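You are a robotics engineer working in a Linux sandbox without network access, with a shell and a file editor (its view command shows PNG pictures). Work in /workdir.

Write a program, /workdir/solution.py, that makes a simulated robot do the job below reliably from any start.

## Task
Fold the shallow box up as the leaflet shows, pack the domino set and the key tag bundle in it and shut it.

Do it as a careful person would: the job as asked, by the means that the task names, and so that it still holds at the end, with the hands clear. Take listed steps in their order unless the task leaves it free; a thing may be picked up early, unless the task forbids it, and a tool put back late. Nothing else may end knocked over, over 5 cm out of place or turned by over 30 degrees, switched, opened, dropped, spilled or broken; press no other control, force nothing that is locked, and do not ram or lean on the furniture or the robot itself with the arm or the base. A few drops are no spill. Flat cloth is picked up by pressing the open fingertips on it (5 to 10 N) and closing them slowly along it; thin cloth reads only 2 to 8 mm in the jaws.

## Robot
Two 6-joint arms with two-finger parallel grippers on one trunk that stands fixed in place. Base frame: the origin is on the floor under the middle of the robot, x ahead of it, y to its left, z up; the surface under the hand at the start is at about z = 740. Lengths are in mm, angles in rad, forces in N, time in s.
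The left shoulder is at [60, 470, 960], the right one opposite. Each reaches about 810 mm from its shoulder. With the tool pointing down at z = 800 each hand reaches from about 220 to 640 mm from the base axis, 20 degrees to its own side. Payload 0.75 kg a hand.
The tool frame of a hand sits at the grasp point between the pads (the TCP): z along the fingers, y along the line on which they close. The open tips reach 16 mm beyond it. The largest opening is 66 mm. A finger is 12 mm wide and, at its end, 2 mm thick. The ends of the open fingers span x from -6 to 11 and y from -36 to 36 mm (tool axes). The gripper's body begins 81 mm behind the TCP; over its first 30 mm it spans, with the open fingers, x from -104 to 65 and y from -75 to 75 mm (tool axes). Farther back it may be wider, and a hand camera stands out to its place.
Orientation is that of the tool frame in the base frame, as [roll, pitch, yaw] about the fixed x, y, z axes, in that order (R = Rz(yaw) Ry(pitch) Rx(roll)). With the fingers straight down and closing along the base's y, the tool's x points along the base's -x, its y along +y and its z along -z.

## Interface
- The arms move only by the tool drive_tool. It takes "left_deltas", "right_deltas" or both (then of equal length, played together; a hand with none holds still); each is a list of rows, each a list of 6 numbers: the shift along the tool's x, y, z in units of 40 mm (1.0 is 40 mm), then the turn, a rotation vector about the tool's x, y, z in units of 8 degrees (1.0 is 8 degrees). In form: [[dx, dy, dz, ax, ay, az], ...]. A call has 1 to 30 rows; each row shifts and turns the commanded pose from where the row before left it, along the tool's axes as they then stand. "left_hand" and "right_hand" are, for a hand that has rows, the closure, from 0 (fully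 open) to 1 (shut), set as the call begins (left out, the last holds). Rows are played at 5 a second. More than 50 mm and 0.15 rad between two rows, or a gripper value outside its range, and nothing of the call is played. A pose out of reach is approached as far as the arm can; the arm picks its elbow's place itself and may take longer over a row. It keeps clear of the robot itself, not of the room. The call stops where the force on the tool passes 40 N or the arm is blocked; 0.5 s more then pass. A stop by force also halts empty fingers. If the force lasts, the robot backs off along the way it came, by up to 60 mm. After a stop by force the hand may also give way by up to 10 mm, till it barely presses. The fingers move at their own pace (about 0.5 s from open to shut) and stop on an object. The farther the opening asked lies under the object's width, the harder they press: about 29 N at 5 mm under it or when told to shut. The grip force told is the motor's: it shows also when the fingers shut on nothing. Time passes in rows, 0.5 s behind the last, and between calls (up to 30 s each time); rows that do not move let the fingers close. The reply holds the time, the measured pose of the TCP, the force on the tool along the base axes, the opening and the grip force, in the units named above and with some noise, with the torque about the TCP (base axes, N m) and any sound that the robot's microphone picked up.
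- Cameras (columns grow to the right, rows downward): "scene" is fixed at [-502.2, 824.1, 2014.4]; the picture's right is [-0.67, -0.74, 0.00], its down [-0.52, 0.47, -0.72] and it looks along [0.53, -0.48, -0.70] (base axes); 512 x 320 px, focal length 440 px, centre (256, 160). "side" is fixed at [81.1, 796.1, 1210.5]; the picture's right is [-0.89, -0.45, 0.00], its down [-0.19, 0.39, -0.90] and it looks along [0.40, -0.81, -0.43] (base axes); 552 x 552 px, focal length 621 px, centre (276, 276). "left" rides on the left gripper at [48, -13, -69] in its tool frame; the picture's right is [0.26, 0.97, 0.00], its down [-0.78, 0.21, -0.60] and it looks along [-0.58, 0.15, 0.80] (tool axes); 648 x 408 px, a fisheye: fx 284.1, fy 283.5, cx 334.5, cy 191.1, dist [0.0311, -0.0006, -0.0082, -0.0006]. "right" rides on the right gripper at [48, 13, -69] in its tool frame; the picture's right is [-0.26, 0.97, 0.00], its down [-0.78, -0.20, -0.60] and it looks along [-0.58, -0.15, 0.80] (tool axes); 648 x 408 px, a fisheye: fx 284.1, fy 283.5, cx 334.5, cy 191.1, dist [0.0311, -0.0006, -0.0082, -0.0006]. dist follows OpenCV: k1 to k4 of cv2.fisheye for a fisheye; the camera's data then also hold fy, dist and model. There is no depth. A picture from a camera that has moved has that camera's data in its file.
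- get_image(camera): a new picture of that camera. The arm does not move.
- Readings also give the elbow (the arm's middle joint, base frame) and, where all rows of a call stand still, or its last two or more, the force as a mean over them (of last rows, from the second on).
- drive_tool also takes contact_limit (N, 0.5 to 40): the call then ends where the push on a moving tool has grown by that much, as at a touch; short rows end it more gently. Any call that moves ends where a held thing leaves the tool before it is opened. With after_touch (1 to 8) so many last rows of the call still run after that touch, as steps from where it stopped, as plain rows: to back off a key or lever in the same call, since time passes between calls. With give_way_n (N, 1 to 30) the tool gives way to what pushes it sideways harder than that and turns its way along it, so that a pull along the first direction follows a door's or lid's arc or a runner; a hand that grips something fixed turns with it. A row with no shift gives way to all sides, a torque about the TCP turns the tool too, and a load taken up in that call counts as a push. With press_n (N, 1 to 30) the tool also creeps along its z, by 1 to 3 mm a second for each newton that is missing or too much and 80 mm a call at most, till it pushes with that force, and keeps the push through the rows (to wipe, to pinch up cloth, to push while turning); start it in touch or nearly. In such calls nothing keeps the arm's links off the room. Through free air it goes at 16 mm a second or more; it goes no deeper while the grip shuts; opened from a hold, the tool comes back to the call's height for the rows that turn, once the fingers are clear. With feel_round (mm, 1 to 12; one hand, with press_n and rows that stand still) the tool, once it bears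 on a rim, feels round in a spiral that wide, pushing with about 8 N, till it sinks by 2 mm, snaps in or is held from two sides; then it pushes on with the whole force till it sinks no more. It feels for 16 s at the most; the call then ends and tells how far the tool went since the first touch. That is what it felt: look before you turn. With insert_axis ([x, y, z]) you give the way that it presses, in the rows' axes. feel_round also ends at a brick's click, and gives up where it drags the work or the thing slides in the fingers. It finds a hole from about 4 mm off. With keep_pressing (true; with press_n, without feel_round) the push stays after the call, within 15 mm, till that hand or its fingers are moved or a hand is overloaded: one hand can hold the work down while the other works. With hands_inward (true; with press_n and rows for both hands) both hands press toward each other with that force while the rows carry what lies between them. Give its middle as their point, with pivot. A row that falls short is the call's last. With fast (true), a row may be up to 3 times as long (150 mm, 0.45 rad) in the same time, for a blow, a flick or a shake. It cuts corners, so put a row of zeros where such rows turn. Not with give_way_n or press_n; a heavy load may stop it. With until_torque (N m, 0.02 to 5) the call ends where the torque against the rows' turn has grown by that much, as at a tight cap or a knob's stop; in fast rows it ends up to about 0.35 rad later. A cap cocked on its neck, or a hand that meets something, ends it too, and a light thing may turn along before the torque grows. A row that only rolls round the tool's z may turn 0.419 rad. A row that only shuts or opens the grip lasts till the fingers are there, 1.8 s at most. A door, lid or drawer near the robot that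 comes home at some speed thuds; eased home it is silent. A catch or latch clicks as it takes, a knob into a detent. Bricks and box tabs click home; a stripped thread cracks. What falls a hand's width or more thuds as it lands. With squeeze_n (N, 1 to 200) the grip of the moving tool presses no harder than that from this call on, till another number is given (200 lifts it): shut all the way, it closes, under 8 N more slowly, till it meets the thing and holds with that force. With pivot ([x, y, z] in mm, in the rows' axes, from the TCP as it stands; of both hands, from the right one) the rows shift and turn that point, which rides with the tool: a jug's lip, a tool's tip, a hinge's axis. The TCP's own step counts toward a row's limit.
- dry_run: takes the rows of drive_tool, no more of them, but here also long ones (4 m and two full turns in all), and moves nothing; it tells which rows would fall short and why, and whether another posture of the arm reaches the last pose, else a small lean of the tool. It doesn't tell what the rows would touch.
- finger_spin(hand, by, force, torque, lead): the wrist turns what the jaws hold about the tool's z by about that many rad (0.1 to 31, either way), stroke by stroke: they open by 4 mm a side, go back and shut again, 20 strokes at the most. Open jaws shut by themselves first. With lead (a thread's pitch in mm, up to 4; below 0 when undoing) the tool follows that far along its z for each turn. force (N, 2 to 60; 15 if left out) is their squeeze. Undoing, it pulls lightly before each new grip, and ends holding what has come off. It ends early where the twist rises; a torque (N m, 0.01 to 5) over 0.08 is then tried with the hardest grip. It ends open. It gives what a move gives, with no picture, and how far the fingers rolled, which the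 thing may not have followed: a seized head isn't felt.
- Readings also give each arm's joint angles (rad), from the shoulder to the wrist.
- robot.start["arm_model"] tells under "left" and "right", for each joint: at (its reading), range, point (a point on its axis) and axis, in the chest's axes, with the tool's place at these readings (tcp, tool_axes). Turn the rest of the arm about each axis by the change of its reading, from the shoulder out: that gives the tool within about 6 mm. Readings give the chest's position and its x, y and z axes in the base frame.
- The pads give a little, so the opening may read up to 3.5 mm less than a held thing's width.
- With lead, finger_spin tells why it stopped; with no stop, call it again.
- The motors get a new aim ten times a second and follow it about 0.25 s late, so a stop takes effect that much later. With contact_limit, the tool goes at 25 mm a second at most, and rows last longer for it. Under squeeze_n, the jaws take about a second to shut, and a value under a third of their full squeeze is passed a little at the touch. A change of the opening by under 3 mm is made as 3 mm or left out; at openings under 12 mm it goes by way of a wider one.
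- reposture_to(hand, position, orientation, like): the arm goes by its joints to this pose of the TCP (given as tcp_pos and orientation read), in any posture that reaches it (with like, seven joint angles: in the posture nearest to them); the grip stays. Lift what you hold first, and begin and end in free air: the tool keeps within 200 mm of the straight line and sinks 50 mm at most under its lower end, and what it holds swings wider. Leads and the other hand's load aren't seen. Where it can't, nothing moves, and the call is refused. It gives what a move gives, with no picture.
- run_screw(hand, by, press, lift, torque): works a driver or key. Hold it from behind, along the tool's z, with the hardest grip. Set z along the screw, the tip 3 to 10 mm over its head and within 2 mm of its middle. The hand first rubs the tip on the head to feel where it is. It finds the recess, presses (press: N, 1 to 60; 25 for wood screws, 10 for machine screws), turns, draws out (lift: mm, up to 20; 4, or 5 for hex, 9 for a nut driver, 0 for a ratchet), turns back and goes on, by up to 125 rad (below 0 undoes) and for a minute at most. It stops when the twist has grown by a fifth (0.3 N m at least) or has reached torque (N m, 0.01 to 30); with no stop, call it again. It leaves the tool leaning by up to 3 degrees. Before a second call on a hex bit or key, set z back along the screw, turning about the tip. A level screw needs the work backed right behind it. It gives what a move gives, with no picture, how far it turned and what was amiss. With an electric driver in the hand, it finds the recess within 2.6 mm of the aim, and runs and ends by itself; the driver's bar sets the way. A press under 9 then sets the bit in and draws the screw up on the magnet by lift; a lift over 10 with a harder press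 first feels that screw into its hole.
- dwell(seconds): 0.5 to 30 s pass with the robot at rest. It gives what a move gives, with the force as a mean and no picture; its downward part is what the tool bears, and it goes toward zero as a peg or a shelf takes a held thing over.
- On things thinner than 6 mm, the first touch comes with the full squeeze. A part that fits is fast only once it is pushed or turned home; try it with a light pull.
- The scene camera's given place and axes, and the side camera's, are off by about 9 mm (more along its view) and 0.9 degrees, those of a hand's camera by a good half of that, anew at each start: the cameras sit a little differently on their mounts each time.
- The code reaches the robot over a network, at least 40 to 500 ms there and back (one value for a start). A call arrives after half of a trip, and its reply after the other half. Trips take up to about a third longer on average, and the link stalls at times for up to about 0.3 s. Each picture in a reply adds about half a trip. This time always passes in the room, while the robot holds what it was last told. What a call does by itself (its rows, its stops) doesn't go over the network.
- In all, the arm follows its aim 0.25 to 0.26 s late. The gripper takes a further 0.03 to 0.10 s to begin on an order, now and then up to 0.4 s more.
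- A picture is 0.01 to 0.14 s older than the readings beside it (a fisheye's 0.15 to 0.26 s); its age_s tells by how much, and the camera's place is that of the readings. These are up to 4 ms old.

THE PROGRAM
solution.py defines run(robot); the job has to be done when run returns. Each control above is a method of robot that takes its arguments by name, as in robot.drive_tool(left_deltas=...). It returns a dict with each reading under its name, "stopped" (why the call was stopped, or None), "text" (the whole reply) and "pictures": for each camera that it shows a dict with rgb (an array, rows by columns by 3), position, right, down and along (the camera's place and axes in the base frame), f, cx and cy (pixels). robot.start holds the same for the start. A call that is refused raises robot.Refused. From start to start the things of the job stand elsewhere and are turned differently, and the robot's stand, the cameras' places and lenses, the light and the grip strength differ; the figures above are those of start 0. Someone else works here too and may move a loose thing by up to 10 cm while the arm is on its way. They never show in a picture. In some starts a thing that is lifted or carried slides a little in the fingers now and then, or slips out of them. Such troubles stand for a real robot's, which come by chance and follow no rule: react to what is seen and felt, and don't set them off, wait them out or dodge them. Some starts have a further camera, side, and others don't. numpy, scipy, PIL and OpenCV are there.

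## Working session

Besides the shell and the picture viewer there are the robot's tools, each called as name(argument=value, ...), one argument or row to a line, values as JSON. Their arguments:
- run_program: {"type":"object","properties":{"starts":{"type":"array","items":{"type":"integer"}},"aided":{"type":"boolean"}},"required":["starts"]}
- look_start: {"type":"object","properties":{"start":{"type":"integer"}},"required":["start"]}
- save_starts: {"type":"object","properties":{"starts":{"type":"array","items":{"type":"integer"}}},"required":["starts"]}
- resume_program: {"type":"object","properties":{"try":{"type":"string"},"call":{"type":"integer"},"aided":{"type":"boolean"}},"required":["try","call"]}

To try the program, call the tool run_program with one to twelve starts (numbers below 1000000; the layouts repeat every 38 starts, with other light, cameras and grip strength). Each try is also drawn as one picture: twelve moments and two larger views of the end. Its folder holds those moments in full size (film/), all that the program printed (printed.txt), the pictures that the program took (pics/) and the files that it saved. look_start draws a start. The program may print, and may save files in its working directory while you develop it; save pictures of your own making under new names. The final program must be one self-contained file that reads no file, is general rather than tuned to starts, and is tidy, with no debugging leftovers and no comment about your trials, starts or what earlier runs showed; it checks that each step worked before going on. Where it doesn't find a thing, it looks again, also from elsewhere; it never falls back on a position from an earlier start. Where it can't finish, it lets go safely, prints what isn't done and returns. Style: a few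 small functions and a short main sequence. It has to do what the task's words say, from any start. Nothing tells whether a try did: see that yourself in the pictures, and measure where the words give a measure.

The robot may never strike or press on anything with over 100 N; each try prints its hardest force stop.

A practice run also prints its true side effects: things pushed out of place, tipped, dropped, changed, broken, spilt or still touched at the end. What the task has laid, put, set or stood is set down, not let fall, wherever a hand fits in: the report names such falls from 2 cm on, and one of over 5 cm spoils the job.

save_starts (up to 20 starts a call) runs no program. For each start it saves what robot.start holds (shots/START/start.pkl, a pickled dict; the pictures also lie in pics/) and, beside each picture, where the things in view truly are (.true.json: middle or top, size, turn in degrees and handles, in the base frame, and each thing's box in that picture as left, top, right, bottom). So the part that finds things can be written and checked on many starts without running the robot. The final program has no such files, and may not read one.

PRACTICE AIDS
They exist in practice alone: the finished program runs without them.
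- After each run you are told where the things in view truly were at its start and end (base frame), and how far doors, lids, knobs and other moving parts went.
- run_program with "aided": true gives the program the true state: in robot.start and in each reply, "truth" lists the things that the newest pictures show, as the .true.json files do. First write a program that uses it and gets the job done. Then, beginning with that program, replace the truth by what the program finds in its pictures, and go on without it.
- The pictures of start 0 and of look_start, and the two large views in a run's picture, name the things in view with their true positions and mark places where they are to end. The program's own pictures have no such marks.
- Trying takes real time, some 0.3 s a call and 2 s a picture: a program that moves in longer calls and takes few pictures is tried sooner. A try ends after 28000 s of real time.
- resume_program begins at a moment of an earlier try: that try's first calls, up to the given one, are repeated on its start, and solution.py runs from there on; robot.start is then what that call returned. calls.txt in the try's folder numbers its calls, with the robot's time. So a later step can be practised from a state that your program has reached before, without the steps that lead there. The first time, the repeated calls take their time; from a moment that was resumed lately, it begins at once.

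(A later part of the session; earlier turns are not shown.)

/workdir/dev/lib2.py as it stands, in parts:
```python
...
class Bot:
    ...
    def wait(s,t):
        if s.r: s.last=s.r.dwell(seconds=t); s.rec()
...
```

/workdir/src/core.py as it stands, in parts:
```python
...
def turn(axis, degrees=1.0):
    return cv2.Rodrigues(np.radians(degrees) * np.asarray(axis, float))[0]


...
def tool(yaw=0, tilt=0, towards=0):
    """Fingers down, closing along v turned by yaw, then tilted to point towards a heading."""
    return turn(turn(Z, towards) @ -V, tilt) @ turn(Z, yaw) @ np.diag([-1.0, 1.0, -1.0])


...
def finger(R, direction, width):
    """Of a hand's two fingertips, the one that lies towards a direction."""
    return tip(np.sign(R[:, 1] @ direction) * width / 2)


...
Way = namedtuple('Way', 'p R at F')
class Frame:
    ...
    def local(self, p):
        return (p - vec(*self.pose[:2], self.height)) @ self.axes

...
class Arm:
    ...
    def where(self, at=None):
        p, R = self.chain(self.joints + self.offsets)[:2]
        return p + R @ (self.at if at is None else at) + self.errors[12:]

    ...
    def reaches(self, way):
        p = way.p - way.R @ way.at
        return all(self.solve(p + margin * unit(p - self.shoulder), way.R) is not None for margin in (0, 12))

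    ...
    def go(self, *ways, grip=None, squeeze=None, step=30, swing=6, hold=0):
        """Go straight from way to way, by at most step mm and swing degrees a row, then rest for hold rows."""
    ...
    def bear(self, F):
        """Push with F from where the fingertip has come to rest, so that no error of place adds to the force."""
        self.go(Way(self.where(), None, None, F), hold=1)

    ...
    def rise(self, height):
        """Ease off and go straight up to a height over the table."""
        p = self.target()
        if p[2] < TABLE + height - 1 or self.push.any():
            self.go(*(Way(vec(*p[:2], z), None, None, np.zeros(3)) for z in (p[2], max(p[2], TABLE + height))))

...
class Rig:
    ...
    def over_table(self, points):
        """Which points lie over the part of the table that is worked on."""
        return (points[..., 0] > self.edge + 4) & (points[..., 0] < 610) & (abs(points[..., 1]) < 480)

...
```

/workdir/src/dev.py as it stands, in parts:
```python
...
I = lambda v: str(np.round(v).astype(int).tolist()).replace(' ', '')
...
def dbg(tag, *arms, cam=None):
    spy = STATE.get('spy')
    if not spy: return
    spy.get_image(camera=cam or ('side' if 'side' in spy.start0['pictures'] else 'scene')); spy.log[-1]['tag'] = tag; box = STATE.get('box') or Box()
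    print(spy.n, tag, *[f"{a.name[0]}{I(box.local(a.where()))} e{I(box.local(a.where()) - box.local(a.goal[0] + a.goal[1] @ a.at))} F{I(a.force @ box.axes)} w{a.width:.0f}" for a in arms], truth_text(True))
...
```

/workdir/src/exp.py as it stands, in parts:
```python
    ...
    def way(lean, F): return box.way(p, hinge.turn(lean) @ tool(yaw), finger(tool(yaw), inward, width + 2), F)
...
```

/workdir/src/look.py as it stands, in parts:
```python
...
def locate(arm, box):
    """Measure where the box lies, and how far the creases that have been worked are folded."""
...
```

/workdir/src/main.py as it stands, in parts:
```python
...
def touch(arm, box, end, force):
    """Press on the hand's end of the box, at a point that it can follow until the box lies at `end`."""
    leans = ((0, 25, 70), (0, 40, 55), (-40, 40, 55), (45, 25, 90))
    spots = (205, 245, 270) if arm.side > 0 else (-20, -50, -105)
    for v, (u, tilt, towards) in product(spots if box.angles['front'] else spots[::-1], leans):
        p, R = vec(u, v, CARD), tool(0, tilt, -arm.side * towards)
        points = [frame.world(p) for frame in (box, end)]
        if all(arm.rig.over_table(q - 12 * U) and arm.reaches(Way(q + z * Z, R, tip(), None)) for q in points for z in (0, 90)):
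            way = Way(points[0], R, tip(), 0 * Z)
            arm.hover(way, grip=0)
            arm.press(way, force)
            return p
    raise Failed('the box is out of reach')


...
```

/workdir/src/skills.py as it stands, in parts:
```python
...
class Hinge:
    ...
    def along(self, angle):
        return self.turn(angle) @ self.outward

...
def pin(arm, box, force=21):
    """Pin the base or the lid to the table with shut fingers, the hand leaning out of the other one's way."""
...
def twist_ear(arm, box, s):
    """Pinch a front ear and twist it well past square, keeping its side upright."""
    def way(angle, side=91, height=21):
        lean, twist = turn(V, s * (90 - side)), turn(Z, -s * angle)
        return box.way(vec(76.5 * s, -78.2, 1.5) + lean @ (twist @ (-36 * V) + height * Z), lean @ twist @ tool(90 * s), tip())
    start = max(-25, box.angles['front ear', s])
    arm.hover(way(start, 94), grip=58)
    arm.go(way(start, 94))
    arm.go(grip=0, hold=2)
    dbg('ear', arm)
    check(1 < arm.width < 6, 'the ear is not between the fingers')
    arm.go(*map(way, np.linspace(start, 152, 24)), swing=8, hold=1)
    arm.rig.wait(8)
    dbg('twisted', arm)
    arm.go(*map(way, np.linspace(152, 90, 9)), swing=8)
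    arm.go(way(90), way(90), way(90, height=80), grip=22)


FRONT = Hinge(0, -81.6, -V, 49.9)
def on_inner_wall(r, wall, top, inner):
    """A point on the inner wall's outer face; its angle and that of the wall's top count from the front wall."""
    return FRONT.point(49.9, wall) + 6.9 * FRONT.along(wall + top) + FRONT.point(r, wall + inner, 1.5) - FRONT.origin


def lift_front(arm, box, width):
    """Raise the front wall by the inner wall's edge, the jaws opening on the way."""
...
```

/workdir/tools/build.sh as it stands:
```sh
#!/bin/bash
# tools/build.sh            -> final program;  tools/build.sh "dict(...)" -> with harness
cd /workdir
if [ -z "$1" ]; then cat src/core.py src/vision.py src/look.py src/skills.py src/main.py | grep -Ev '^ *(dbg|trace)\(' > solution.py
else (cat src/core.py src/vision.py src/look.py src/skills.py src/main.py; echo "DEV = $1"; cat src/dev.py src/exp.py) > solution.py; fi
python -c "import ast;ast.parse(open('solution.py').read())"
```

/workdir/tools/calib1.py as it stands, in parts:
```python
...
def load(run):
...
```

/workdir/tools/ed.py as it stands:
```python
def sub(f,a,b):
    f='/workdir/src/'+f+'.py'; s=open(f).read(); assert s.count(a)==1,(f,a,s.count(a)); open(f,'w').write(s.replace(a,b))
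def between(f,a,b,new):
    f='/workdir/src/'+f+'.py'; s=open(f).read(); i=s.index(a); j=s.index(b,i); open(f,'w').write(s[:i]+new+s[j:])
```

```bash
cd /workdir; python - <<'EOF'
exec(open('tools/ed.py').read())
between('skills', "        if not held or arm.width < length - 2.8:", "    arm.rise(80)\n    return held", '''        if not held or arm.width < length - 2.8 or lean + 3 * (width - arm.width) > 50:
            break
    arm.rig.wait(3)
    dbg(f'prise {lean}', arm)
    lean, p, sunk = min(lean, 24), box.local(arm.where()), lean > 30 and not held
    arm.go(Way(arm.where(), None, None, -15 * Z), grip=width + 3, hold=2)
    arm.go(way(-8 * Z), squeeze=200, hold=1)
    if sunk:      # the inner tip may be stuck in the crease: lever it out against the flap
        width = 20
        arm.go(way(-6 * Z), grip=width, hold=2)
        while lean > -16 and arm.reaches(way(0 * Z)):
            lean -= 2
            bear(0, 13)
''')
EOF
grep -n "== 2 " -A14 runs/088_start19/out.txt | cut -c1-200 | head -8; sed -n '/== 4 /,$p' runs/088_start19/out.txt | cut -c1-230 | head -60
```

```text
10:== 2 loosen s+ 122
11-126 at [395.8 -9.4 34.7] | d[-0.6 -0.2 -0.1] 
12-141 SHORT left   3: the arm would meet the robot's body; short by 16.0 mm and 0.0 rad)
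13-142 SHORT left  w 1: the arm would meet the robot's body; short by 3.0 mm and 0.0 rad)
14-w19 F[-2,0,0] e[1,-19] w21 F[3,6,12] e[2,4] 157 at [364.2 -112.3 26.7] | d[-1.3 0.9 -0] 
15-171 SHORT left   3: the arm would meet the robot's body; short by 12.0 mm and 0.0 rad)
16-172 SHORT left  w 1: the arm would meet the robot's body; short by 5.0 mm and 0.0 rad)
17-w19 F[-2,2,1] e[-7,-27] w21 F[7,1,13] e[2,0] 187 at [359.8 -112.3 26.6] | d[-1.7 -0.1 -0.2] 
== 4 loosen inner 947
w18 F[-10,0,20] e[-2,-3] w20 F[5,-1,9] e[3,0] 986 at [410.2 -98 -0.6] | d[-1.3 -0.8 -0.4] 
-23 -28 -26 -14 24 8.3/24 9.8/25 28 -32 5.9/22 b5.2 | 3.5/20 3.3/21 3.3/22 3.3/24 3.1/23 2.8/25 2.1/23 1.6/23 1015 prise 45 r[-4,-129,0] e[-4,4,-1] F[4,-5,24] w48  IW45 WT4
1023 at [410.6 -95.8 -2] inner=21 | d[-1.9 -0.6 0.3] IW20 WT1
== 5 raise_flap s+ 1023
152/20 163/13 1046 swept r[29,-54,17] e[-4,4,0] F[4,0,14] w0  RBE-79 RFE-79 RS161
1052 at [410.3 -94.5 -2.3] s+=90 fe+=-45 be+=-45 | d[-1.2 0.8 -0.1] RBE-45 RS89
== 6 raise_flap s- 1052
158/18 165/12 1064 swept r[-28,-59,16] e[4,-1,-1] F[-3,2,12] w0  LBE-77 LFE-77 LS160 RFE-45
1070 at [412 -94.6 -2.1] s-=96 fe-=-44 be-=-39 | d[-0.5 -0.4 0.2] LBE-43 LFE-43 LS96
== 7 fold_front_ear 1 1070
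1079 ear r[91,-109,26] e[1,2,3] F[1,2,6] w2  RFE-26 RS92
1082 twisted r[62,-49,26] e[2,-3,4] F[-3,-5,5] w2  RFE149 RS90
1089 at [411.3 -94.6 -2.2] s+=92 fe+=90 | d[-1.1 -0.4 0.1] RFE89 RS92
== 8 fold_front_ear -1 1089
1098 ear r[-90,-112,23] e[0,-2,-1] F[0,-1,4] w2  LFE-25 LS94
1101 twisted r[-59,-43,23] e[0,3,0] F[4,5,-2] w2  LFE152 LS88
1108 at [410.6 -95.4 -2.4] s-=88 fe-=87 | d[-0.9 -0.2 -0.2] LFE90
== 9 roll_front 1108
1119 wall up r[-5,-57,86] e[-5,4,3] F[-1,-2,1] w20  FW90 IW35 WT8
1126 rolled r[-5,-61,44] e[-5,5,-1] F[-1,0,6] w20  IW109 WT20
1131 at [409.9 -96.1 -2.3] front=48 top=46 inner=30 | d[-1.6 -0.9 -0] FW52 IW64 WT9
== 10 lock_front 1131
1144 STOP in row 3 (right hand): the held thing left the tool; the comma
1150 deep r[-6,-78,1] e[-6,5,-8] F[6,9,-11] w23  FW90 IW137 LS90 WT18
1152 pinched r[-6,-70,0] e[-6,8,-9] F[5,11,-9] w23  
1153 RETRY the inner wall does not fold down r[-6,-70,0] e[-6,8,-9] F[5,11,-9] w23 l[2,62,2] e[-2,0,0] F[3,-5,27] w0  
1155 STOP in row 5 (right hand): the arm was blocked; the commanded pose
1160 heard: thud
1162 at [354.6 -77.2 -5.2] front=50 top=59 inner=30 | d[-0.9 -4 -0] FW52 IW80 LBE-35 LS92 WT7
1186 deep r[-5,-75,8] e[-5,8,-1] F[2,8,-1] w19  FW91 IW133 WT30
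1188 pinched r[-5,-70,7] e[-5,8,-2] F[2,8,0] w12  IW128 WT47
1196 tucked  FW52 IW81 WT29
1203 pressed r[-1,-78,50] e[-1,-1,-1] F[-1,-1,24] w0  FW49 IW93
1209 at [350.9 -75.1 -5.7] front=49 top=69 inner=39 | d[-1.6 -2.9 -0.5] IW81
1210 RETRY the tabs are not in their slots r[-55,-52,137] e[0,0,-3] F[1,1,-1] w66 l[3,63,3] e[-2,3,0] F[1,-1,24] w0  
1243 deep r[-3,-78,8] e[-3,6,-1] F[3,7,-5] w16  FW91 IW128 WT42
1245 pinched r[-4,-73,8] e[-4,5,-1] F[3,10,-2] w8  IW123 WT56
1253 tucked  FW52 IW81 WT32
1260 pressed r[-1,-78,50] e[-1,-1,-1] F[0,-1,23] w0  FW49 IW90
1266 at [349.5 -74.7 -5.8] front=52 top=64 inner=48 | d[-0.9 -4.5 -0.6] IW81
1267 RETRY the tabs are not in their slots r[-58,-50,137] e[1,0,-3] F[1,3,0] w66 l[1,64,3] e[-2,3,0] F[1,-2,24] w0  
1300 deep r[-3,-79,9] e[-3,4,0] F[3,5,-2] w17  FW90 IW126 WT42
1302 pinched r[-3,-74,9] e[-3,4,0] F[2,7,0] w8  IW122 WT57
1310 tucked  FW52 IW81 WT32
1317 pressed r[-1,-78,50] e[-1,-1,0] F[1,-1,24] w0  FW50 IW90
1323 at [349.4 -74.8 -5.6] front=53 top=66 inner=46 | d[-1.1 -4.6 -0.3] IW81
1324 RETRY the tabs are not in their slots r[-60,-48,136] e[1,0,-4] F[2,4,-1] w66 l[1,65,2] e[-1,2,0] F[1,-1,25] w0  
1357 deep r[-2,-81,9] e[-2,2,0] F[2,3,-2] w18  FW90 IW122 WT49
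1359 pinched r[-2,-74,9] e[-2,4,0] F[2,7,-1] w8  WT57
1367 tucked  FW52 IW81 WT33
1374 pressed r[0,-77,50] e[0,0,0] F[0,0,24] w0  FW50 IW89 LFE88
1380 at [351.2 -73.8 -5.5] front=50 top=65 inner=48 | d[-1.3 -2.5 -0.3] IW81
1381 RETRY the tabs are not in their slots r[-62,-49,136] e[0,1,-4] F[0,1,0] w66 l[0,63,3] e[-1,2,0] F[1,-1,25] w0  
1414 deep r[-3,-80,9] e[-3,4,0] F[2,4,-2] w17  FW90 IW126 LFE90 WT43
1416 pinched r[-3,-73,9] e[-3,5,0] F[4,9,-1] w8  IW122 WT57
1424 tucked  FW52 IW81 WT33
1431 pressed r[-1,-77,50] e[-1,0,0] F[-1,-1,24] w0  FW50 IW89
1437 at [350.6 -73.9 -5.3] front=53 top=63 inner=49 | d[-0.9 -3.7 -0] IW81
1438 RETRY the tabs are not in their slots r[-59,-50,137] e[1,-1,-3] F[0,1,-1] w66 l[0,66,3] e[-1,3,0] F[0,0,25] w0  
```

```bash
cd /workdir; for d in runs/08[2678]_start*; do echo "${d##*/} $(grep -E ' (wall up|rolled) ' $d/out.txt | sed -E 's/^[0-9]+ //; s/ w[0-9]+ +/ /' | tr '\n' '|') $(grep -E 'front=.*top=' $d/out.txt | head -1 | sed -E 's/^[0-9]+ at //; s/\| d\[[^]]*\]//')"; done | cut -c1-260
```

```text
082_start13 wall up r[-1,-59,84] e[-1,2,1] F[-1,-5,1] FW90 IW28 LFE90 RFE90 WT14|rolled r[-3,-61,43] e[-3,4,-2] F[-1,0,5] WT97| [405.8 -82.9 -2.8] front=53 top=61 inner=12  FW52 IW17 LFE88 RFE87 WT57
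082_start15 wall up r[-2,-58,85] e[-2,3,2] F[-2,-3,2] FW90 IW31 LFE90 RFE90 WT12|rolled r[-2,-62,44] e[-2,4,-1] F[1,-1,6] IW34 WT96| [399.8 -82.4 0.4] front=51 top=60 inner=18  FW52 IW22 LFE87 RFE88 WT56
082_start17 wall up r[-7,-54,84] e[-7,7,0] F[-2,-2,0] |rolled r[-5,-64,39] e[-5,2,-5] F[-2,0,0] |RETRY the front wall is not rolled over r[-60,-48,137] e[1,2,-3] F[1,3,0] l[0,64,5] e[-2,5,-1] F[0,0,24] w0  |wall up r[-5,-54,83] e[-5,7,0] F[-2,-2,1] |rolled r[-
082_start24 wall up l[-2,-60,84] e[-2,1,1] F[-2,-5,1] FW90 IW28 LFE90 WT12|rolled l[-2,-62,46] e[-2,4,1] F[0,-1,5] WT95| [404.6 -90.4 1.1] front=51 top=59 inner=15  FW52 IW18 LFE88 WT55
082_start33 wall up r[-2,-58,85] e[-2,3,2] F[-3,-3,2] FW90 IW25 LFE90 RFE90 WT18|rolled r[-4,-61,44] e[-4,5,-1] F[0,-1,5] LS90 WT97| [415.5 -89 0] front=53 top=59 inner=13  FW52 IW16 LFE88 RFE88 WT56
082_start7 wall up r[-3,-58,86] e[-3,3,2] F[-2,-3,2] FW90 IW30 RFE90 WT10|rolled r[-3,-62,44] e[-3,4,-1] F[-1,-1,5] FW88 IW34 WT93| [408.7 -90.1 -1] front=53 top=62 inner=14  FW51 IW22 RFE88 WT54
086_start17 wall up r[-3,-59,84] e[-3,2,1] F[-2,-4,0] FW90 IW33 RFE90 WT10|rolled r[-4,-62,43] e[-4,3,-2] F[-1,-1,4] FW87 IW40 WT87| [405.1 -96.1 0.4] front=51 top=62 inner=14  FW51 IW25 RFE88 WT50
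086_start33 wall up r[-2,-58,84] e[-2,3,1] F[-2,-4,2] FW90 IW36 LFE90 RFE90 WT9|rolled r[-5,-60,43] e[-5,6,-2] F[-2,0,4] FW85 IW48 WT82| [404.7 -88.8 2.2] front=52 top=61 inner=13  FW51 IW28 LFE87 RFE88 WT47
087_start10 wall up r[-2,-58,85] e[-2,3,2] F[-2,-4,1] FW90 IW36 LFE90 RFE90 WT9|rolled r[-4,-61,43] e[-4,4,-2] F[-1,-1,4] FW87 IW44 WT89| [393.2 -75.6 -0.7] front=51 top=61 inner=17  FW52 IW26 LFE87 RFE87 WT52
087_start2 wall up r[-2,-58,85] e[-2,3,2] F[-2,-3,2] FW90 IW31 RFE90 WT9|rolled r[-4,-62,44] e[-4,4,-1] F[-1,-1,5] FW88 IW38 WT86| [410.7 -96.9 -3.2] front=51 top=60 inner=14  FW51 IW25 RFE88 WT49
087_start29  
087_start3 wall up r[-4,-56,86] e[-4,5,2] F[-2,-3,1] FW90 IW35 RFE90 WT8|rolled r[-3,-59,45] e[-3,6,0] F[-1,-1,5] IW52 WT71| [406.5 -89.8 0.6] front=50 top=60 inner=13  FW52 IW31 RFE88 WT40
087_start4  
087_start5 wall up r[-3,-57,85] e[-3,3,2] F[-3,-4,2] FW90 IW35 LFE90 RFE90 WT8|rolled r[-2,-61,44] e[-2,4,-1] F[0,-1,6] IW43 WT85| [407.9 -90.2 1.1] front=51 top=60 inner=17  FW51 IW27 LFE88 RFE88 WT49
087_start6 wall up r[-1,-59,85] e[-1,2,2] F[-2,-4,1] FW90 IW32 LFE90 RFE90 WT10|rolled r[-1,-62,46] e[-1,3,1] F[0,-1,5] IW39 WT84| [395 -78 -1.3] front=51 top=62 inner=13  FW52 IW25 LFE88 RFE88 WT49
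087_start8 wall up r[-2,-58,85] e[-2,3,2] F[-1,-4,1] FW90 IW34 LFE90 RFE90 WT9|rolled r[-2,-61,45] e[-2,4,0] F[-1,0,6] IW42 WT86| [409.2 -92.7 -2.7] front=50 top=62 inner=17  FW52 IW27 LFE88 RFE88 WT50
088_start11 wall up r[-2,-59,84] e[-2,2,1] F[-2,-4,0] FW90 IW34 LFE90 RFE90 WT9|rolled r[-1,-61,45] e[-1,4,0] F[-1,-1,5] IW40 WT86| [409.1 -89.6 -1] front=52 top=60 inner=16  FW52 IW26 LFE88 RFE88 WT50
088_start14  
088_start18 wall up r[-1,-57,86] e[-1,4,3] F[-3,-4,1] FW90 IW35 LFE90 RFE90 WT9|rolled r[-1,-61,46] e[-1,5,1] F[0,0,4] IW42 WT88| [416.9 -98.5 0.7] front=52 top=59 inner=18  FW51 IW26 LFE88 RFE88 WT51
088_start19 wall up r[-5,-57,86] e[-5,4,3] F[-1,-2,1] FW90 IW35 WT8|rolled r[-5,-61,44] e[-5,5,-1] F[-1,0,6] IW109 WT20| [409.9 -96.1 -2.3] front=48 top=46 inner=30  FW52 IW64 WT9
088_start20 wall up r[-3,-58,84] e[-3,3,0] F[-2,-5,1] FW90 IW35 LFE90 RFE90 WT9|rolled r[-3,-61,44] e[-3,5,-1] F[-1,0,4] FW85 IW46 WT82| [402.3 -78.7 -0.9] front=51 top=61 inner=13  FW51 IW27 LFE88 RFE88 WT48
088_start21 wall up r[-2,-57,86] e[-2,4,2] F[-1,-3,1] FW90 IW35 LFE90 RFE90 WT8|rolled r[-2,-61,45] e[-2,5,1] F[-1,-2,5] IW46 WT80| [413.3 -92.3 -0] front=51 top=60 inner=15  FW51 IW29 LFE88 RFE87 WT46
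088_start29 wall up l[-2,-57,86] e[-2,4,3] F[-2,-4,2] FW90 IW36 LFE90 RFE90 WT8|rolled l[-4,-60,44] e[-4,6,-1] F[-1,-1,3] FW86 IW51 WT77| [398.8 -79.4 1.2] front=50 top=57 inner=18  FW51 IW30 LFE87 RFE88 WT44
088_start4 wall up r[-3,-57,85] e[-3,4,1] F[-3,-4,2] FW90 IW36 LFE90 RFE90 WT9|rolled r[-5,-61,43] e[-5,5,-1] F[-2,0,4] FW86 IW46 WT83| [414.1 -93.2 -0.8] front=51 top=58 inner=18  FW51 IW27 LFE87 RFE88 WT48
```

```bash
cd /workdir; for d in runs/08[12]_start*; do echo "${d##*/} $(grep -A0 -E 'prise.*IW|inner=[0-9]+ \|' $d/out.txt | grep -v front= | sed -E 's/.*\| ([0-9. /-]*)[0-9]+ prise/prise/; s/ [rl]\[.*w[0-9]+ //; s/.*inner=/inner=/; s/\| d\[[^]]*\]//' | tr '\n' '|')"; done; sed -n '/== 9 /,/== 10/p' runs/082_start17/out.txt | cut -c1-160; ls runs/088_start19/pics | wc -l; ls runs/088_start19 | head -30
```

```text
081_start1 prise 38 IW29 WT14|inner=12  IW9 WT0|--|--|
081_start12 prise 38 IW28 WT14|inner=11  IW9 WT0|--|--|
081_start13 
082_start13 prise 38 IW32 WT10|inner=12  IW10 WT0|--|--|
082_start15 prise 38 IW34 WT9|inner=12  IW11 WT0|--|--|
082_start17 prise 38 IW29 WT15|inner=10  IW8 WT0|--|--|--|--|--|--|
082_start24 prise 38 IW32 WT10|inner=12  IW11 WT0|--|--|
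082_start33 prise 38 IW30 WT12|inner=10  IW9 WT1|--|--|
082_start7 prise 38 IW36 WT6|inner=13  IW12 WT0|--|--|
== 9 roll_front 513
524 wall up r[-7,-54,84] e[-7,7,0] F[-2,-2,0] w20  
531 rolled r[-5,-64,39] e[-5,2,-5] F[-2,0,0] w20  
536 at [410.9 -89.1 -0.9] front=1 top=-1 inner=9 | d[0.1 0.2 -0.1] 
537 RETRY the front wall is not rolled over r[-60,-48,137] e[1,2,-3] F[1,3,0] w66 l[0,64,5] e[-2,5,-1] F[0,0,24] w0  
561 wall up r[-5,-54,83] e[-5,7,0] F[-2,-2,1] w20  
568 rolled r[-5,-64,39] e[-5,1,-6] F[-1,-2,1] w20  
573 at [412 -90.1 -0.8] front=1 top=-1 inner=9 | d[0.1 0.1 -0] 
574 RETRY the front wall is not rolled over r[-61,-47,137] e[1,1,-3] F[1,2,-1] w66 l[2,65,5] e[0,1,-2] F[0,-1,25] w0  
599 wall up r[-5,-55,84] e[-5,6,1] F[-2,-2,0] w20  
606 rolled r[-5,-63,40] e[-5,3,-5] F[-2,-2,0] w20  
611 at [411.6 -88.1 -0.8] front=1 top=-2 inner=9 | d[-0.3 1.2 -0] 
612 RETRY the front wall is not rolled over r[-60,-49,137] e[0,2,-3] F[1,2,-1] w66 l[1,64,5] e[0,2,0] F[0,-2,23] w0  
636 wall up r[-5,-53,84] e[-5,8,1] F[-2,-3,0] w20  
643 rolled r[-4,-63,40] e[-4,3,-5] F[-2,-1,0] w20  
648 at [410 -85.8 -1.1] front=2 top=-2 inner=9 | d[0.1 1.4 -0.2] 
649 RETRY the front wall is not rolled over r[-59,-51,137] e[-1,1,-3] F[2,3,0] w66 l[2,63,6] e[-2,3,-1] F[0,-1,24] w0  
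674 wall up r[-2,-59,85] e[-2,2,2] F[-2,-5,2] w20  FW90 IW22 LFE90 RFE90 WT16
681 rolled r[-3,-61,44] e[-3,5,-1] F[-2,-1,5] w20  FW88 IW24 WT96
686 at [410.1 -86.1 -1] front=52 top=56 inner=14 | d[0.2 0.1 -0.1] FW51 IW14 LFE88 RFE88 WT56
== 10 lock_front 686
0
calls.txt
film.png
out.txt
printed.txt
solution.py
state1023.pkl
state1052.pkl
state1070.pkl
state1089.pkl
state1108.pkl
state1131.pkl
state122.pkl
state65.pkl
state76.pkl
state867.pkl
state947.pklls: cannot access 'runs/088_start19/pics': No such file or directory
```

```bash
cd /workdir; cat tools/nlib.py | head -50; cat tools/sheet.py; cat tools/trace.py
```

```text
# offline access to the new program and its logs
import pickle, numpy as np, cv2, sys
src=''.join(open(f'/workdir/src/{n}.py').read() for n in ('core','vision','look','skills','main'))
exec(compile(src,'prog','exec'))
np.set_printoptions(suppress=True, linewidth=220, precision=2)
def dbg(*a,**k): pass
trace=dbg; I=lambda v:str(np.round(v).astype(int).tolist()).replace(' ','')
class FakeRobot:
    class Refused(Exception): pass
    def __init__(s,start): s.start=start
def load(run):
    d=pickle.load(open(f'/workdir/runs/{run}/log.pkl','rb')); rig=Rig(FakeRobot(d['start'])); rig.face(d['mirror'][1]); return d,rig
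def views(d,rig):
    out=[]; last=d['start']
    for e in d['log']:
        if e['f']!='get_image': last=e['r']; continue
        if e['cam'] in('left','right'):
            arm=[a for a in rig.arms if a.name==e['cam']][0]
            v=View(arm,np.delete(last[arm.name+'_joint angles'],2),e['pic']); v.n=e['n']; v.e=e; out.append(v)
    return out
def project(v,P,camera=None):
    (eye,axes),lens=camera or v.camera,v.lens
    x,y,z=np.moveaxis((P-eye)@axes,-1,0); r=np.hypot(x,y)+1e-9; a=np.minimum(np.arctan2(r,z),1.4); s=a*np.polyval([*lens['dist'][::-1],1],a**2)/r
    return np.stack([lens['f']*x*s+lens['cx'],lens['fy']*y*s+lens['cy']],-1)
def draw(v,box=None,camera=None,text=''):
    im=np.ascontiguousarray(v.lens['rgb'][...,::-1]).copy()
    if box is not None:
        for p in project(v,box.edges()[0][:,1],camera): cv2.circle(im,(int(p[0]*8),int(p[1]*8)),6,(0,0,255),-1,cv2.LINE_AA,3)
    cv2.putText(im,f'{v.n} {text}',(5,22),0,.7,(255,255,255),2); return im
def sheet(ims,path,cols=3,scale=1):
    ims=[cv2.resize(i,(int(648*scale),int(408*scale))) for i in ims]
    while len(ims)%cols: ims.append(ims[0]*0)
    cv2.imwrite(path,np.vstack([np.hstack(ims[i:i+cols]) for i in range(0,len(ims),cols)]))
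import sys,pickle,glob,numpy as np
from PIL import Image, ImageDraw
def sheet(run,sel=None,nc=3,w=520,out='v/a.png',crop=None,cams=None):
    d=sorted(glob.glob(f'runs/{run}*'))[-1]; L=pickle.load(open(d+'/log.pkl','rb'))
    P=[l for l in L if 'pic' in l and (sel is None or l['n'] in sel) and (cams is None or l['cam'] in cams)]
    h=w*408//648; im=Image.new('RGB',(w*nc,h*-(-len(P)//nc)))
    for i,l in enumerate(P):
        a=Image.fromarray(l['pic']['rgb'])
        if l['cam'] in('left','right'): a=a.rotate(180)
        elif l['cam']=='side': a=a.crop(crop or (90,170,490,422))
        a=a.resize((w,h),Image.LANCZOS); ImageDraw.Draw(a).text((3,3),f"{l['n']} {l['tag']}",fill='yellow',font_size=14); im.paste(a,(w*(i%nc),h*(i//nc)))
    im.save(out)
if __name__=='__main__': sheet(sys.argv[1],**eval('dict('+' '.join(sys.argv[2:])+')'))
# tools/trace.py run a b : readings of both hands in the box frame
exec(open('/workdir/tools/nlib.py').read())
d,rig=load(sys.argv[1]); I=lambda v:str(np.round(v).astype(int).tolist()).replace(' ','')
for e in d['log']:
    if int(sys.argv[2])<=e['n']<=int(sys.argv[3]) and e['f']!='get_image':
        rig.reading=e['r']; box=Box(*e['box'][0]); o=f"{e['n']} {e['f'][:5]}"
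        for a in rig.arms:
            s=e['arms'][a.name]; a.errors=s['errors']; a.at=s['at']
            if len(sys.argv)>4 and a.name[0]!=sys.argv[4]: continue
            o+=f" | {a.name[0]}{I(box.local(a.where()))} e{I((a.where()-s['goal'][0]-s['goal'][1]@a.at)@box.axes)} F{I(a.force@box.axes)} ff{I(s['push']@box.axes)} w{a.width:.1f} g{e['r'][a.name+'_grip_force']:.0f}"
        print(o)
```

```bash
cd /workdir; cat > src/exp.py <<'EOF'

def experiment(rig, box):
    arm = rig.front
    locate(rig.front, box)
    pin(rig.back, box)
    lift_front(arm, box, 20)
    dbg('wall up', arm)
    inner, outer = (finger(tool(), side, 20) for side in (V, -V))
    for angle in (50, 55, 60, 65):
        arm.go(box.way(on_inner_wall(32, 90, 16, angle), FRONT.turn(1.25 * (45 - angle)) @ tool(), inner, 4 * FRONT.along(angle + 180)), hold=1)
        dbg(f'a{angle} o{I(box.local(arm.where(outer)))}', arm)
    for top, angle, tilt, F in ((20, 65, -33, (0, 5, -11)), (45, 90, -22, (0, 4, -11)), (70, 115, -10, (0, 2, -9)),
                                (92, 132, 0, (0, 1, -7))):
        arm.go(box.way(on_inner_wall(11, 90, top, angle), FRONT.turn(tilt) @ tool(), outer, F), step=3, swing=4, hold=1)
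        dbg(f't{top}', arm)
EOF
tools/build.sh "dict(resume=('088_start19',1108), exp=1)"; sed -n 1100,1112p runs/088_start19/calls.txt | cut -c1-150; grep -c . runs/088_start19/calls.txt
```

```text
1100 1314.6 s dwell
1101 1314.7 s get_image
1102 1317.1 s drive_tool
1103 1318.7 s drive_tool
1104 1319.6 s drive_tool
1105 1320.5 s reposture_to
1106 1321.7 s drive_tool
1107 1322.7 s dwell
1108 1322.7 s get_image
1109 1323.8 s reposture_to
1110 1324.6 s drive_tool
1111 1325.6 s dwell
1112 1325.7 s get_image
1558
```

resume_program(
  try="088_start19",
  call=1108,
  aided=true,
)

```text
start 19: the program ran to its end; ended at 1349 s after 27 calls; force stops 0; side effects: flat box is still touched; flat box inner is still touched; picture: runs/096_start19/film.png
truly, at the start (base frame, mm): shallow box middle [397.0, -6.0, 741.0], turned 35.0 degrees; domino set middle [513.0, -436.0, 753.0], turned 157.0 degrees; shallow box inside top [396.0, -4.0, 743.0], turned 35.0 degrees; key tag bundle middle [389.0, 398.0, 752.0], turned 42.0 degrees; shallow box back wall middle [335.0, 81.0, 741.0], turned to -0.0 degrees (shut 90.0, open 0.0); shallow box lid middle [276.0, 164.0, 741.0], turned to -0.0 degrees (shut 90.0, open 0.0); shallow box right back ear middle [418.0, 140.0, 741.0], turned to 0.0 degrees (shut 90.0, open 0.0); shallow box right lid wing middle [349.0, 220.0, 741.0], turned to 0.0 degrees (shut 90.0, open 0.0); shallow box left front ear middle [376.0, -152.0, 741.0], turned to -0.0 degrees (shut 90.0, open 0.0); shallow box left back ear middle [252.0, 22.0, 741.0], turned to 0.0 degrees (shut 90.0, open 0.0); shallow box left side middle [314.0, -65.0, 741.0], turned to -0.0 degrees (shut 90.0, open 0.0); shallow box left lid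 wing middle [200.0, 114.0, 741.0], turned to 0.0 degrees (shut 90.0, open 0.0); shallow box lid flap middle [220.0, 243.0, 741.0], turned to 0.0 degrees (shut 90.0, open 0.0); shallow box right side middle [480.0, 53.0, 741.0], turned to -0.0 degrees (shut 90.0, open 0.0); shallow box front wall middle [458.0, -93.0, 741.0], turned to -0.0 degrees (shut 90.0, open 0.0); shallow box wall top middle [475.0, -116.0, 741.0], turned to -0.0 degrees (shut 90.0, open 0.0)
truly, at the end (base frame, mm): shallow box middle [412.0, -92.0, 741.0], turned -2.0 degrees; domino set middle [513.0, -436.0, 753.0], turned 157.0 degrees; shallow box inside top [412.0, -90.0, 743.0], turned -2.0 degrees; key tag bundle middle [439.0, 433.0, 752.0], turned 1.0 degrees; shallow box inner wall middle [410.0, -148.0, 781.0], turned to 73.2 degrees (shut 90.0, open 0.0); shallow box wall top middle [409.0, -170.0, 794.0], turned to 52.8 degrees (shut 90.0, open 0.0); shallow box back wall middle [415.0, 15.0, 741.0], turned to 0.0 degrees (shut 90.0, open 0.0); shallow box front wall middle [409.0, -173.0, 767.0], turned to 90.5 degrees (shut 90.0, open 0.0); shallow box left front ear middle [362.0, -169.0, 767.0], turned to 90.1 degrees (shut 90.0, open 0.0); shallow box right back ear middle [511.0, 3.0, 767.0], turned to -44.7 degrees (shut 90.0, open 0.0); shallow box left side middle [335.0, -89.0, 767.0], turned to 89.3 degrees (shut 90.0, open 0.0); shallow box right side middle [488.0, -95.0, 767.0], turned to 91.6 degrees (shut 90.0, open 0.0); shallow box left back ear middle [319.0, 10.0, 766.0], turned to -43.4 degrees (shut 90.0, open 0.0); shallow box lid middle [419.0, 116.0, 741.0], turned to -0.0 degrees (shut 90.0, open 0.0); shallow box right lid wing middle [510.0, 116.0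, 742.0], turned to 0.1 degrees (shut 90.0, open 0.0); shallow box left lid wing middle [328.0, 122.0, 742.0], turned to 0.1 degrees (shut 90.0, open 0.0)
truly, parts that move: shallow box back wall turns from 90 (shut) to 0 (open) degrees: -0 at the start, -0.3 to 0.4 on the way, 0 at the end; shallow box lid turns from 90 (shut) to 0 (open) degrees: -0 at the start, -0 to -0 on the way, -0 at the end; shallow box right back ear turns from 90 (shut) to 0 (open) degrees: 0 at the start, -78.6 to 0 on the way, -44.7 at the end; shallow box right lid wing turns from 90 (shut) to 0 (open) degrees: 0 at the start, 0 to 0.1 on the way, 0.1 at the end; shallow box left front ear turns from 90 (shut) to 0 (open) degrees: -0 at the start, -76.7 to 151.5 on the way, 90.1 at the end; shallow box left back ear turns from 90 (shut) to 0 (open) degrees: 0 at the start, -76.7 to 0 on the way, -43.4 at the end; shallow box left side turns from 90 (shut) to 0 (open) degrees: -0 at the start, -0 to 160.3 on the way, 89.3 at the end; shallow box left lid wing turns from 90 (shut) to 0 (open) degrees: 0 at the start, 0 to 0.1 on the way, 0.1 at the end
1133 t70 r[-5,-60,50] e[-5,5,-1] F[-1,-2,7] w20  IW73 WT40
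1135 t92 r[-4,-60,46] e[-4,5,1] F[-2,-2,6] w20  WT53
real 53
```

```bash
cd /workdir; cat runs/096_start19/out.txt; ls runs/096_start19/pics | grep png
```

```text
1112 at [409.9 -95.5 -2.4] | d[-1.6 -0.2 -0.1] LBE-43 LFE90 LS89 RBE-45 RFE89 RS92
1119 wall up r[-4,-57,86] e[-4,4,3] F[0,-3,2] w20  FW89 IW36 WT8
1121 a50 o[-5,-71,79] r[-5,-51,81] e[-5,5,1] F[3,1,2] w20  IW41 WT11
1123 a55 o[-4,-69,74] r[-4,-49,78] e[-4,5,1] F[2,1,2] w20  IW43
1125 a60 o[-4,-67,71] r[-4,-48,78] e[-4,5,2] F[2,1,2] w20  IW45
1127 a65 o[-4,-64,66] r[-5,-46,74] e[-5,5,1] F[1,2,2] w20  IW49 WT13
1129 t20 r[-5,-63,63] e[-5,7,-1] F[5,0,9] w19  IW54
1131 t45 r[-4,-60,57] e[-4,6,-1] F[0,-2,8] w20  IW67 WT26
1133 t70 r[-5,-60,50] e[-5,5,-1] F[-1,-2,7] w20  IW73 WT40
1135 t92 r[-4,-60,46] e[-4,5,1] F[-2,-2,6] w20  WT53
real 53
1174_right.png
1178_right.png
1185_side.png
1187_side.png
1189_side.png
1191_side.png
1193_side.png
1195_side.png
1197_side.png
1199_side.png
1201_side.png
```

```bash
cd /workdir; mkdir -p v; python - <<'EOF'
import cv2,numpy as np,json
ims=[]
for n in (1185,1193,1195,1197,1199,1201):
    im=cv2.imread(f'runs/096_start19/pics/{n}_side.png'); 
    j=json.load(open(f'runs/096_start19/pics/{n}_side.json'))
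    p=np.array([410,-165,800.])-j['position']; x=p@j['right']/(p@j['along'])*j['f']+j['cx']; y=p@j['down']/(p@j['along'])*j['f']+j['cy']
    x,y=int(x),int(y); ims.append(cv2.resize(im[y-50:y+45,x-65:x+65],None,fx=3.3,fy=3.3,interpolation=cv2.INTER_CUBIC))
cv2.imwrite('v/a.png',np.vstack([np.hstack(ims[:3]),np.hstack(ims[3:])]))
EOF
```

```text
(no output)
```

View /workdir/v/a.png

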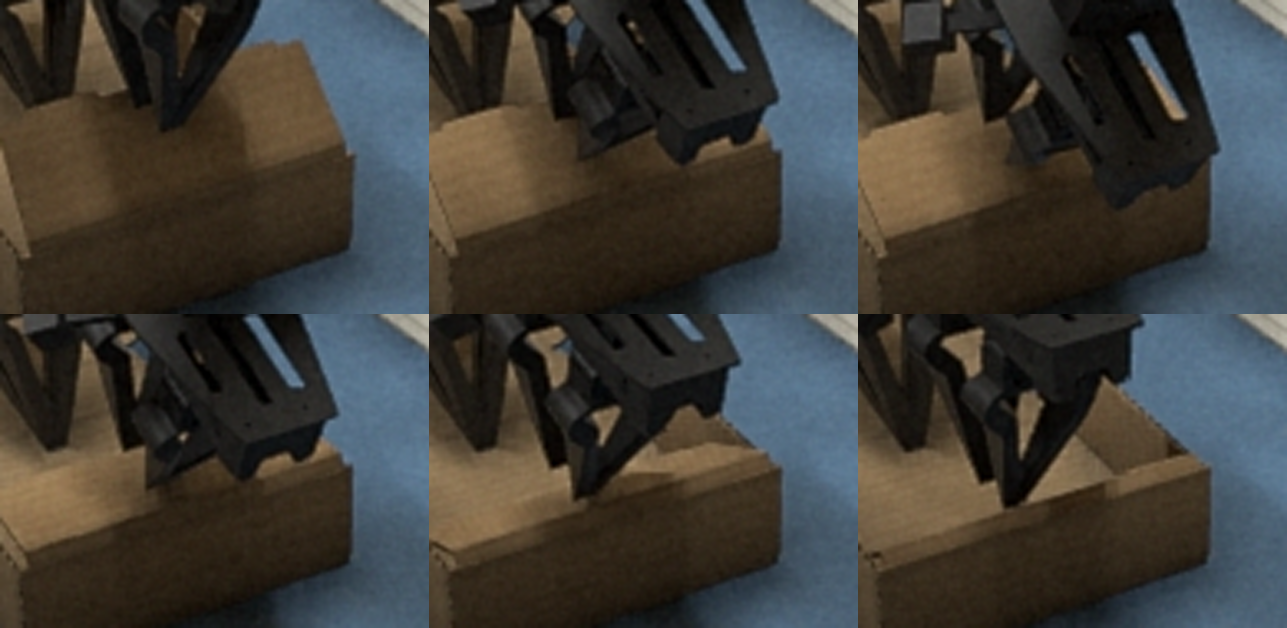

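```bash
cd /workdir; cat > src/exp.py <<'EOF'

def experiment(rig, box):
    arm = rig.front; W = 28
    locate(rig.front, box)
    pin(rig.back, box)
    lift_front(arm, box, W)
    dbg('wall up', arm)
    inner, outer = (finger(tool(), side, W) for side in (V, -V))
    arm.go(*(box.way(on_inner_wall(32, 90, 16, angle), FRONT.turn(1.25 * (45 - angle)) @ tool(), inner,
                     4 * FRONT.along(angle + 180)) for angle in (50, 55, 60, 65)), hold=1)
    dbg(f'a o{I(box.local(arm.where(outer)))}', arm)
    for top, angle, tilt, F in ((20, 65, -33, (0, 5, -13)), (45, 90, -22, (0, 5, -13)), (70, 115, -10, (0, 3, -11)),
                                (92, 132, 0, (0, 1, -8))):
        arm.go(box.way(on_inner_wall(6, 90, top, angle), FRONT.turn(tilt) @ tool(), outer, F), step=3, swing=4, hold=1)
        dbg(f't{top}', arm)
EOF
tools/build.sh "dict(resume=('088_start19',1108), exp=1)"
```

```text
(no output)
```

resume_program(
  try="088_start19",
  call=1108,
  aided=true,
)

```text
start 19: the program ran to its end; ended at 1347 s after 21 calls; force stops 0; side effects: flat box is still touched; flat box inner is still touched; picture: runs/097_start19/film.png
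truly, at the start (base frame, mm): shallow box middle [397.0, -6.0, 741.0], turned 35.0 degrees; domino set middle [513.0, -436.0, 753.0], turned 157.0 degrees; shallow box inside top [396.0, -4.0, 743.0], turned 35.0 degrees; key tag bundle middle [389.0, 398.0, 752.0], turned 42.0 degrees; shallow box back wall middle [335.0, 81.0, 741.0], turned to -0.0 degrees (shut 90.0, open 0.0); shallow box lid middle [276.0, 164.0, 741.0], turned to -0.0 degrees (shut 90.0, open 0.0); shallow box right back ear middle [418.0, 140.0, 741.0], turned to 0.0 degrees (shut 90.0, open 0.0); shallow box right lid wing middle [349.0, 220.0, 741.0], turned to 0.0 degrees (shut 90.0, open 0.0); shallow box left front ear middle [376.0, -152.0, 741.0], turned to -0.0 degrees (shut 90.0, open 0.0); shallow box left back ear middle [252.0, 22.0, 741.0], turned to 0.0 degrees (shut 90.0, open 0.0); shallow box left side middle [314.0, -65.0, 741.0], turned to -0.0 degrees (shut 90.0, open 0.0); shallow box left lid wing middle [200.0, 114.0, 741.0], turned to 0.0 degrees (shut 90.0, open 0.0); shallow box lid flap middle [220.0, 243.0, 741.0], turned to 0.0 degrees (shut 90.0, open 0.0); shallow box right side middle [480.0, 53.0, 741.0], turned to -0.0 degrees (shut 90.0, open 0.0); shallow box front wall middle [458.0, -93.0, 741.0], turned to -0.0 degrees (shut 90.0, open 0.0); shallow box wall top middle [475.0, -116.0, 741.0], turned to -0.0 degrees (shut 90.0, open 0.0)
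truly, at the end (base frame, mm): shallow box middle [412.0, -92.0, 741.0], turned -2.0 degrees; domino set middle [513.0, -436.0, 753.0], turned 157.0 degrees; shallow box inside top [412.0, -90.0, 743.0], turned -2.0 degrees; key tag bundle middle [439.0, 433.0, 752.0], turned 1.0 degrees; shallow box inner wall middle [410.0, -144.0, 783.0], turned to 37.0 degrees (shut 90.0, open 0.0); shallow box wall top middle [409.0, -170.0, 792.0], turned to 76.6 degrees (shut 90.0, open 0.0); shallow box back wall middle [415.0, 15.0, 741.0], turned to 0.0 degrees (shut 90.0, open 0.0); shallow box front wall middle [409.0, -173.0, 767.0], turned to 90.5 degrees (shut 90.0, open 0.0); shallow box left front ear middle [362.0, -168.0, 767.0], turned to 90.2 degrees (shut 90.0, open 0.0); shallow box right front ear middle [456.0, -172.0, 766.0], turned to 90.2 degrees (shut 90.0, open 0.0); shallow box right back ear middle [511.0, 3.0, 767.0], turned to -44.7 degrees (shut 90.0, open 0.0); shallow box left side middle [335.0, -89.0, 767.0], turned to 89.3 degrees (shut 90.0, open 0.0); shallow box right side middle [488.0, -95.0, 767.0], turned to 91.5 degrees (shut 90.0, open 0.0); shallow box left back ear middle [319.0, 10.0, 766.0], turned to -43.4 degrees (shut 90.0, open 0.0); shallow box lid middle [419.0, 116.0, 741.0], turned to -0.0 degrees (shut 90.0, open 0.0); shallow box right lid wing middle [510.0, 116.0, 742.0], turned to 0.1 degrees (shut 90.0, open 0.0)
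truly, parts that move: shallow box back wall turns from 90 (shut) to 0 (open) degrees: -0 at the start, -0 to -0 on the way, 0 at the end; shallow box lid turns from 90 (shut) to 0 (open) degrees: -0 at the start, -0 to -0 on the way, -0 at the end; shallow box right back ear turns from 90 (shut) to 0 (open) degrees: 0 at the start, -44.7 to 0 on the way, -44.7 at the end; shallow box right lid wing turns from 90 (shut) to 0 (open) degrees: 0 at the start, 0 to 0.1 on the way, 0.1 at the end; shallow box left front ear turns from 90 (shut) to 0 (open) degrees: -0 at the start, -0 to 90.2 on the way, 90.2 at the end; shallow box left back ear turns from 90 (shut) to 0 (open) degrees: 0 at the start, -43.4 to 0 on the way, -43.4 at the end; shallow box left side turns from 90 (shut) to 0 (open) degrees: -0 at the start, -0 to 89.3 on the way, 89.3 at the end; shallow box left lid wing turns from 90 (shut) to 0 (open) degrees: 0 at the start, 0 to 0.1 on the way, 0.1 at the end
1127 t70 r[-4,-66,52] e[-4,3,-1] F[-1,-4,9] w28  IW38 WT68
1129 t92 r[-4,-66,49] e[-4,4,1] F[-3,-3,9] w28  WT77
real 43
```

```bash
cd /workdir; cat runs/097_start19/out.txt
```

```text
1112 at [409.9 -95.4 -2.4] | d[-1.6 -0.2 -0.1] LBE-43 LFE90 LS89 RBE-45 RFE89 RS92
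1119 wall up r[-4,-58,85] e[-4,3,2] F[-2,-3,1] w28  FW90 IW33 WT8
1121 a o[-3,-72,63] r[-4,-47,75] e[-4,5,2] F[1,0,2] w28  IW48 WT14
1123 t20 r[-3,-71,61] e[-3,3,-1] F[2,-5,14] w28  IW46 WT17
1125 t45 r[-3,-67,57] e[-3,3,-1] F[0,-4,11] w28  IW42 WT42
1127 t70 r[-4,-66,52] e[-4,3,-1] F[-1,-4,9] w28  IW38 WT68
1129 t92 r[-4,-66,49] e[-4,4,1] F[-3,-3,9] w28  WT77
real 43
```

```bash
cd /workdir; python - <<'EOF'
exec(open('tools/ed.py').read())
between('skills', "    lift_front(arm, box, 20)", "    arm.rig.wait(8)\n    dbg('rolled'", '''    width = 26
    lift_front(arm, box, width)
    dbg('wall up', arm)
    inner, outer = (finger(tool(), side, width) for side in (V, -V))
    arm.go(*(box.way(on_inner_wall(32, 90, 16, angle), FRONT.turn(1.25 * (45 - angle)) @ tool(), inner,
                     4 * FRONT.along(angle + 180)) for angle in (50, 55, 60, 65)), hold=1)
    for top, angle, tilt, F in ((20, 65, -33, (0, 5, -13)), (45, 90, -22, (0, 5, -13)), (70, 115, -10, (0, 3, -12)),
                                (92, 132, 0, (0, 1, -11))):
        arm.go(box.way(on_inner_wall(10, 90, top, angle), FRONT.turn(tilt) @ tool(), outer, F), step=3, swing=4, hold=1)
''')
sub('main', "if all(arm.rig.over_table(q - 12 * U) and arm.reaches(", "if all(arm.rig.over_table(q - 12 * U) and q[0] > 275 and arm.reaches(")
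EOF
echo 'def experiment(rig, box): pass' > src/exp.py; tools/build.sh "dict(resume=('088_start19',1108), stop=11, tries=2)"
```

```text
(no output)
```

resume_program(
  try="088_start19",
  call=1108,
  aided=true,
)

```text
start 19: the program ran to its end; ended at 1407 s after 63 calls; force stops 0; side effects: flat box is still touched; picture: runs/098_start19/film.png
truly, at the start (base frame, mm): shallow box middle [397.0, -6.0, 741.0], turned 35.0 degrees; domino set middle [513.0, -436.0, 753.0], turned 157.0 degrees; shallow box inside top [396.0, -4.0, 743.0], turned 35.0 degrees; key tag bundle middle [389.0, 398.0, 752.0], turned 42.0 degrees; shallow box back wall middle [335.0, 81.0, 741.0], turned to -0.0 degrees (shut 90.0, open 0.0); shallow box lid middle [276.0, 164.0, 741.0], turned to -0.0 degrees (shut 90.0, open 0.0); shallow box right back ear middle [418.0, 140.0, 741.0], turned to 0.0 degrees (shut 90.0, open 0.0); shallow box right lid wing middle [349.0, 220.0, 741.0], turned to 0.0 degrees (shut 90.0, open 0.0); shallow box left front ear middle [376.0, -152.0, 741.0], turned to -0.0 degrees (shut 90.0, open 0.0); shallow box left back ear middle [252.0, 22.0, 741.0], turned to 0.0 degrees (shut 90.0, open 0.0); shallow box left side middle [314.0, -65.0, 741.0], turned to -0.0 degrees (shut 90.0, open 0.0); shallow box left lid wing middle [200.0, 114.0, 741.0], turned to 0.0 degrees (shut 90.0, open 0.0); shallow box lid flap middle [220.0, 243.0, 741.0], turned to 0.0 degrees (shut 90.0, open 0.0); shallow box right side middle [480.0, 53.0, 741.0], turned to -0.0 degrees (shut 90.0, open 0.0); shallow box front wall middle [458.0, -93.0, 741.0], turned to -0.0 degrees (shut 90.0, open 0.0); shallow box wall top middle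 [475.0, -116.0, 741.0], turned to -0.0 degrees (shut 90.0, open 0.0)
truly, at the end (base frame, mm): shallow box middle [413.0, -91.0, 741.0], turned -2.0 degrees; domino set middle [513.0, -436.0, 753.0], turned 157.0 degrees; shallow box inside top [413.0, -90.0, 743.0], turned -2.0 degrees; key tag bundle middle [439.0, 433.0, 752.0], turned 1.0 degrees; shallow box back wall middle [416.0, 15.0, 742.0], turned to 0.0 degrees (shut 90.0, open 0.0); shallow box right back ear middle [511.0, 4.0, 767.0], turned to -44.6 degrees (shut 90.0, open 0.0); shallow box right side middle [489.0, -93.0, 767.0], turned to 91.4 degrees (shut 90.0, open 0.0); shallow box left back ear middle [320.0, 10.0, 766.0], turned to -43.4 degrees (shut 90.0, open 0.0); shallow box left side middle [336.0, -89.0, 767.0], turned to 90.0 degrees (shut 90.0, open 0.0); shallow box wall top middle [411.0, -170.0, 792.0], turned to 90.0 degrees (shut 90.0, open 0.0); shallow box left front ear middle [364.0, -168.0, 767.0], turned to 89.6 degrees (shut 90.0, open 0.0); shallow box lid middle [419.0, 117.0, 742.0], turned to -0.0 degrees (shut 90.0, open 0.0); shallow box inner wall middle [411.0, -166.0, 767.0], turned to 89.2 degrees (shut 90.0, open 0.0); shallow box front wall middle [411.0, -173.0, 767.0], turned to 89.4 degrees (shut 90.0, open 0.0); shallow box right front ear middle [457.0, -171.0, 766.0], turned to 89.6 degrees (shut 90.0, open 0.0); shallow box right lid wing middle [510.0, 118.0, 742.0], turned to 0.1 degrees (shut 90.0, open 0.0)
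truly, parts that move: shallow box back wall turns from 90 (shut) to 0 (open) degrees: -0 at the start, -0 to -0 on the way, 0 at the end; shallow box lid turns from 90 (shut) to 0 (open) degrees: -0 at the start, -0 to -0 on the way, -0 at the end; shallow box right back ear turns from 90 (shut) to 0 (open) degrees: 0 at the start, -44.7 to 0 on the way, -44.6 at the end; shallow box right lid wing turns from 90 (shut) to 0 (open) degrees: 0 at the start, 0 to 0.1 on the way, 0.1 at the end; shallow box left front ear turns from 90 (shut) to 0 (open) degrees: -0 at the start, -0 to 90.6 on the way, 89.6 at the end; shallow box left back ear turns from 90 (shut) to 0 (open) degrees: 0 at the start, -43.4 to 0 on the way, -43.4 at the end; shallow box left side turns from 90 (shut) to 0 (open) degrees: -0 at the start, -0 to 90 on the way, 90 at the end; shallow box left lid wing turns from 90 (shut) to 0 (open) degrees: 0 at the start, 0 to 0.1 on the way, 0.1 at the end
1165 pressed r[-1,-76,51] e[-1,1,0] F[1,0,21] w0  IW89 WT90
1171 at [411.7 -95.4 -2.3] front=91 top=86 inner=90 | d[-0.7 -1.1 -0] 
real 177
```

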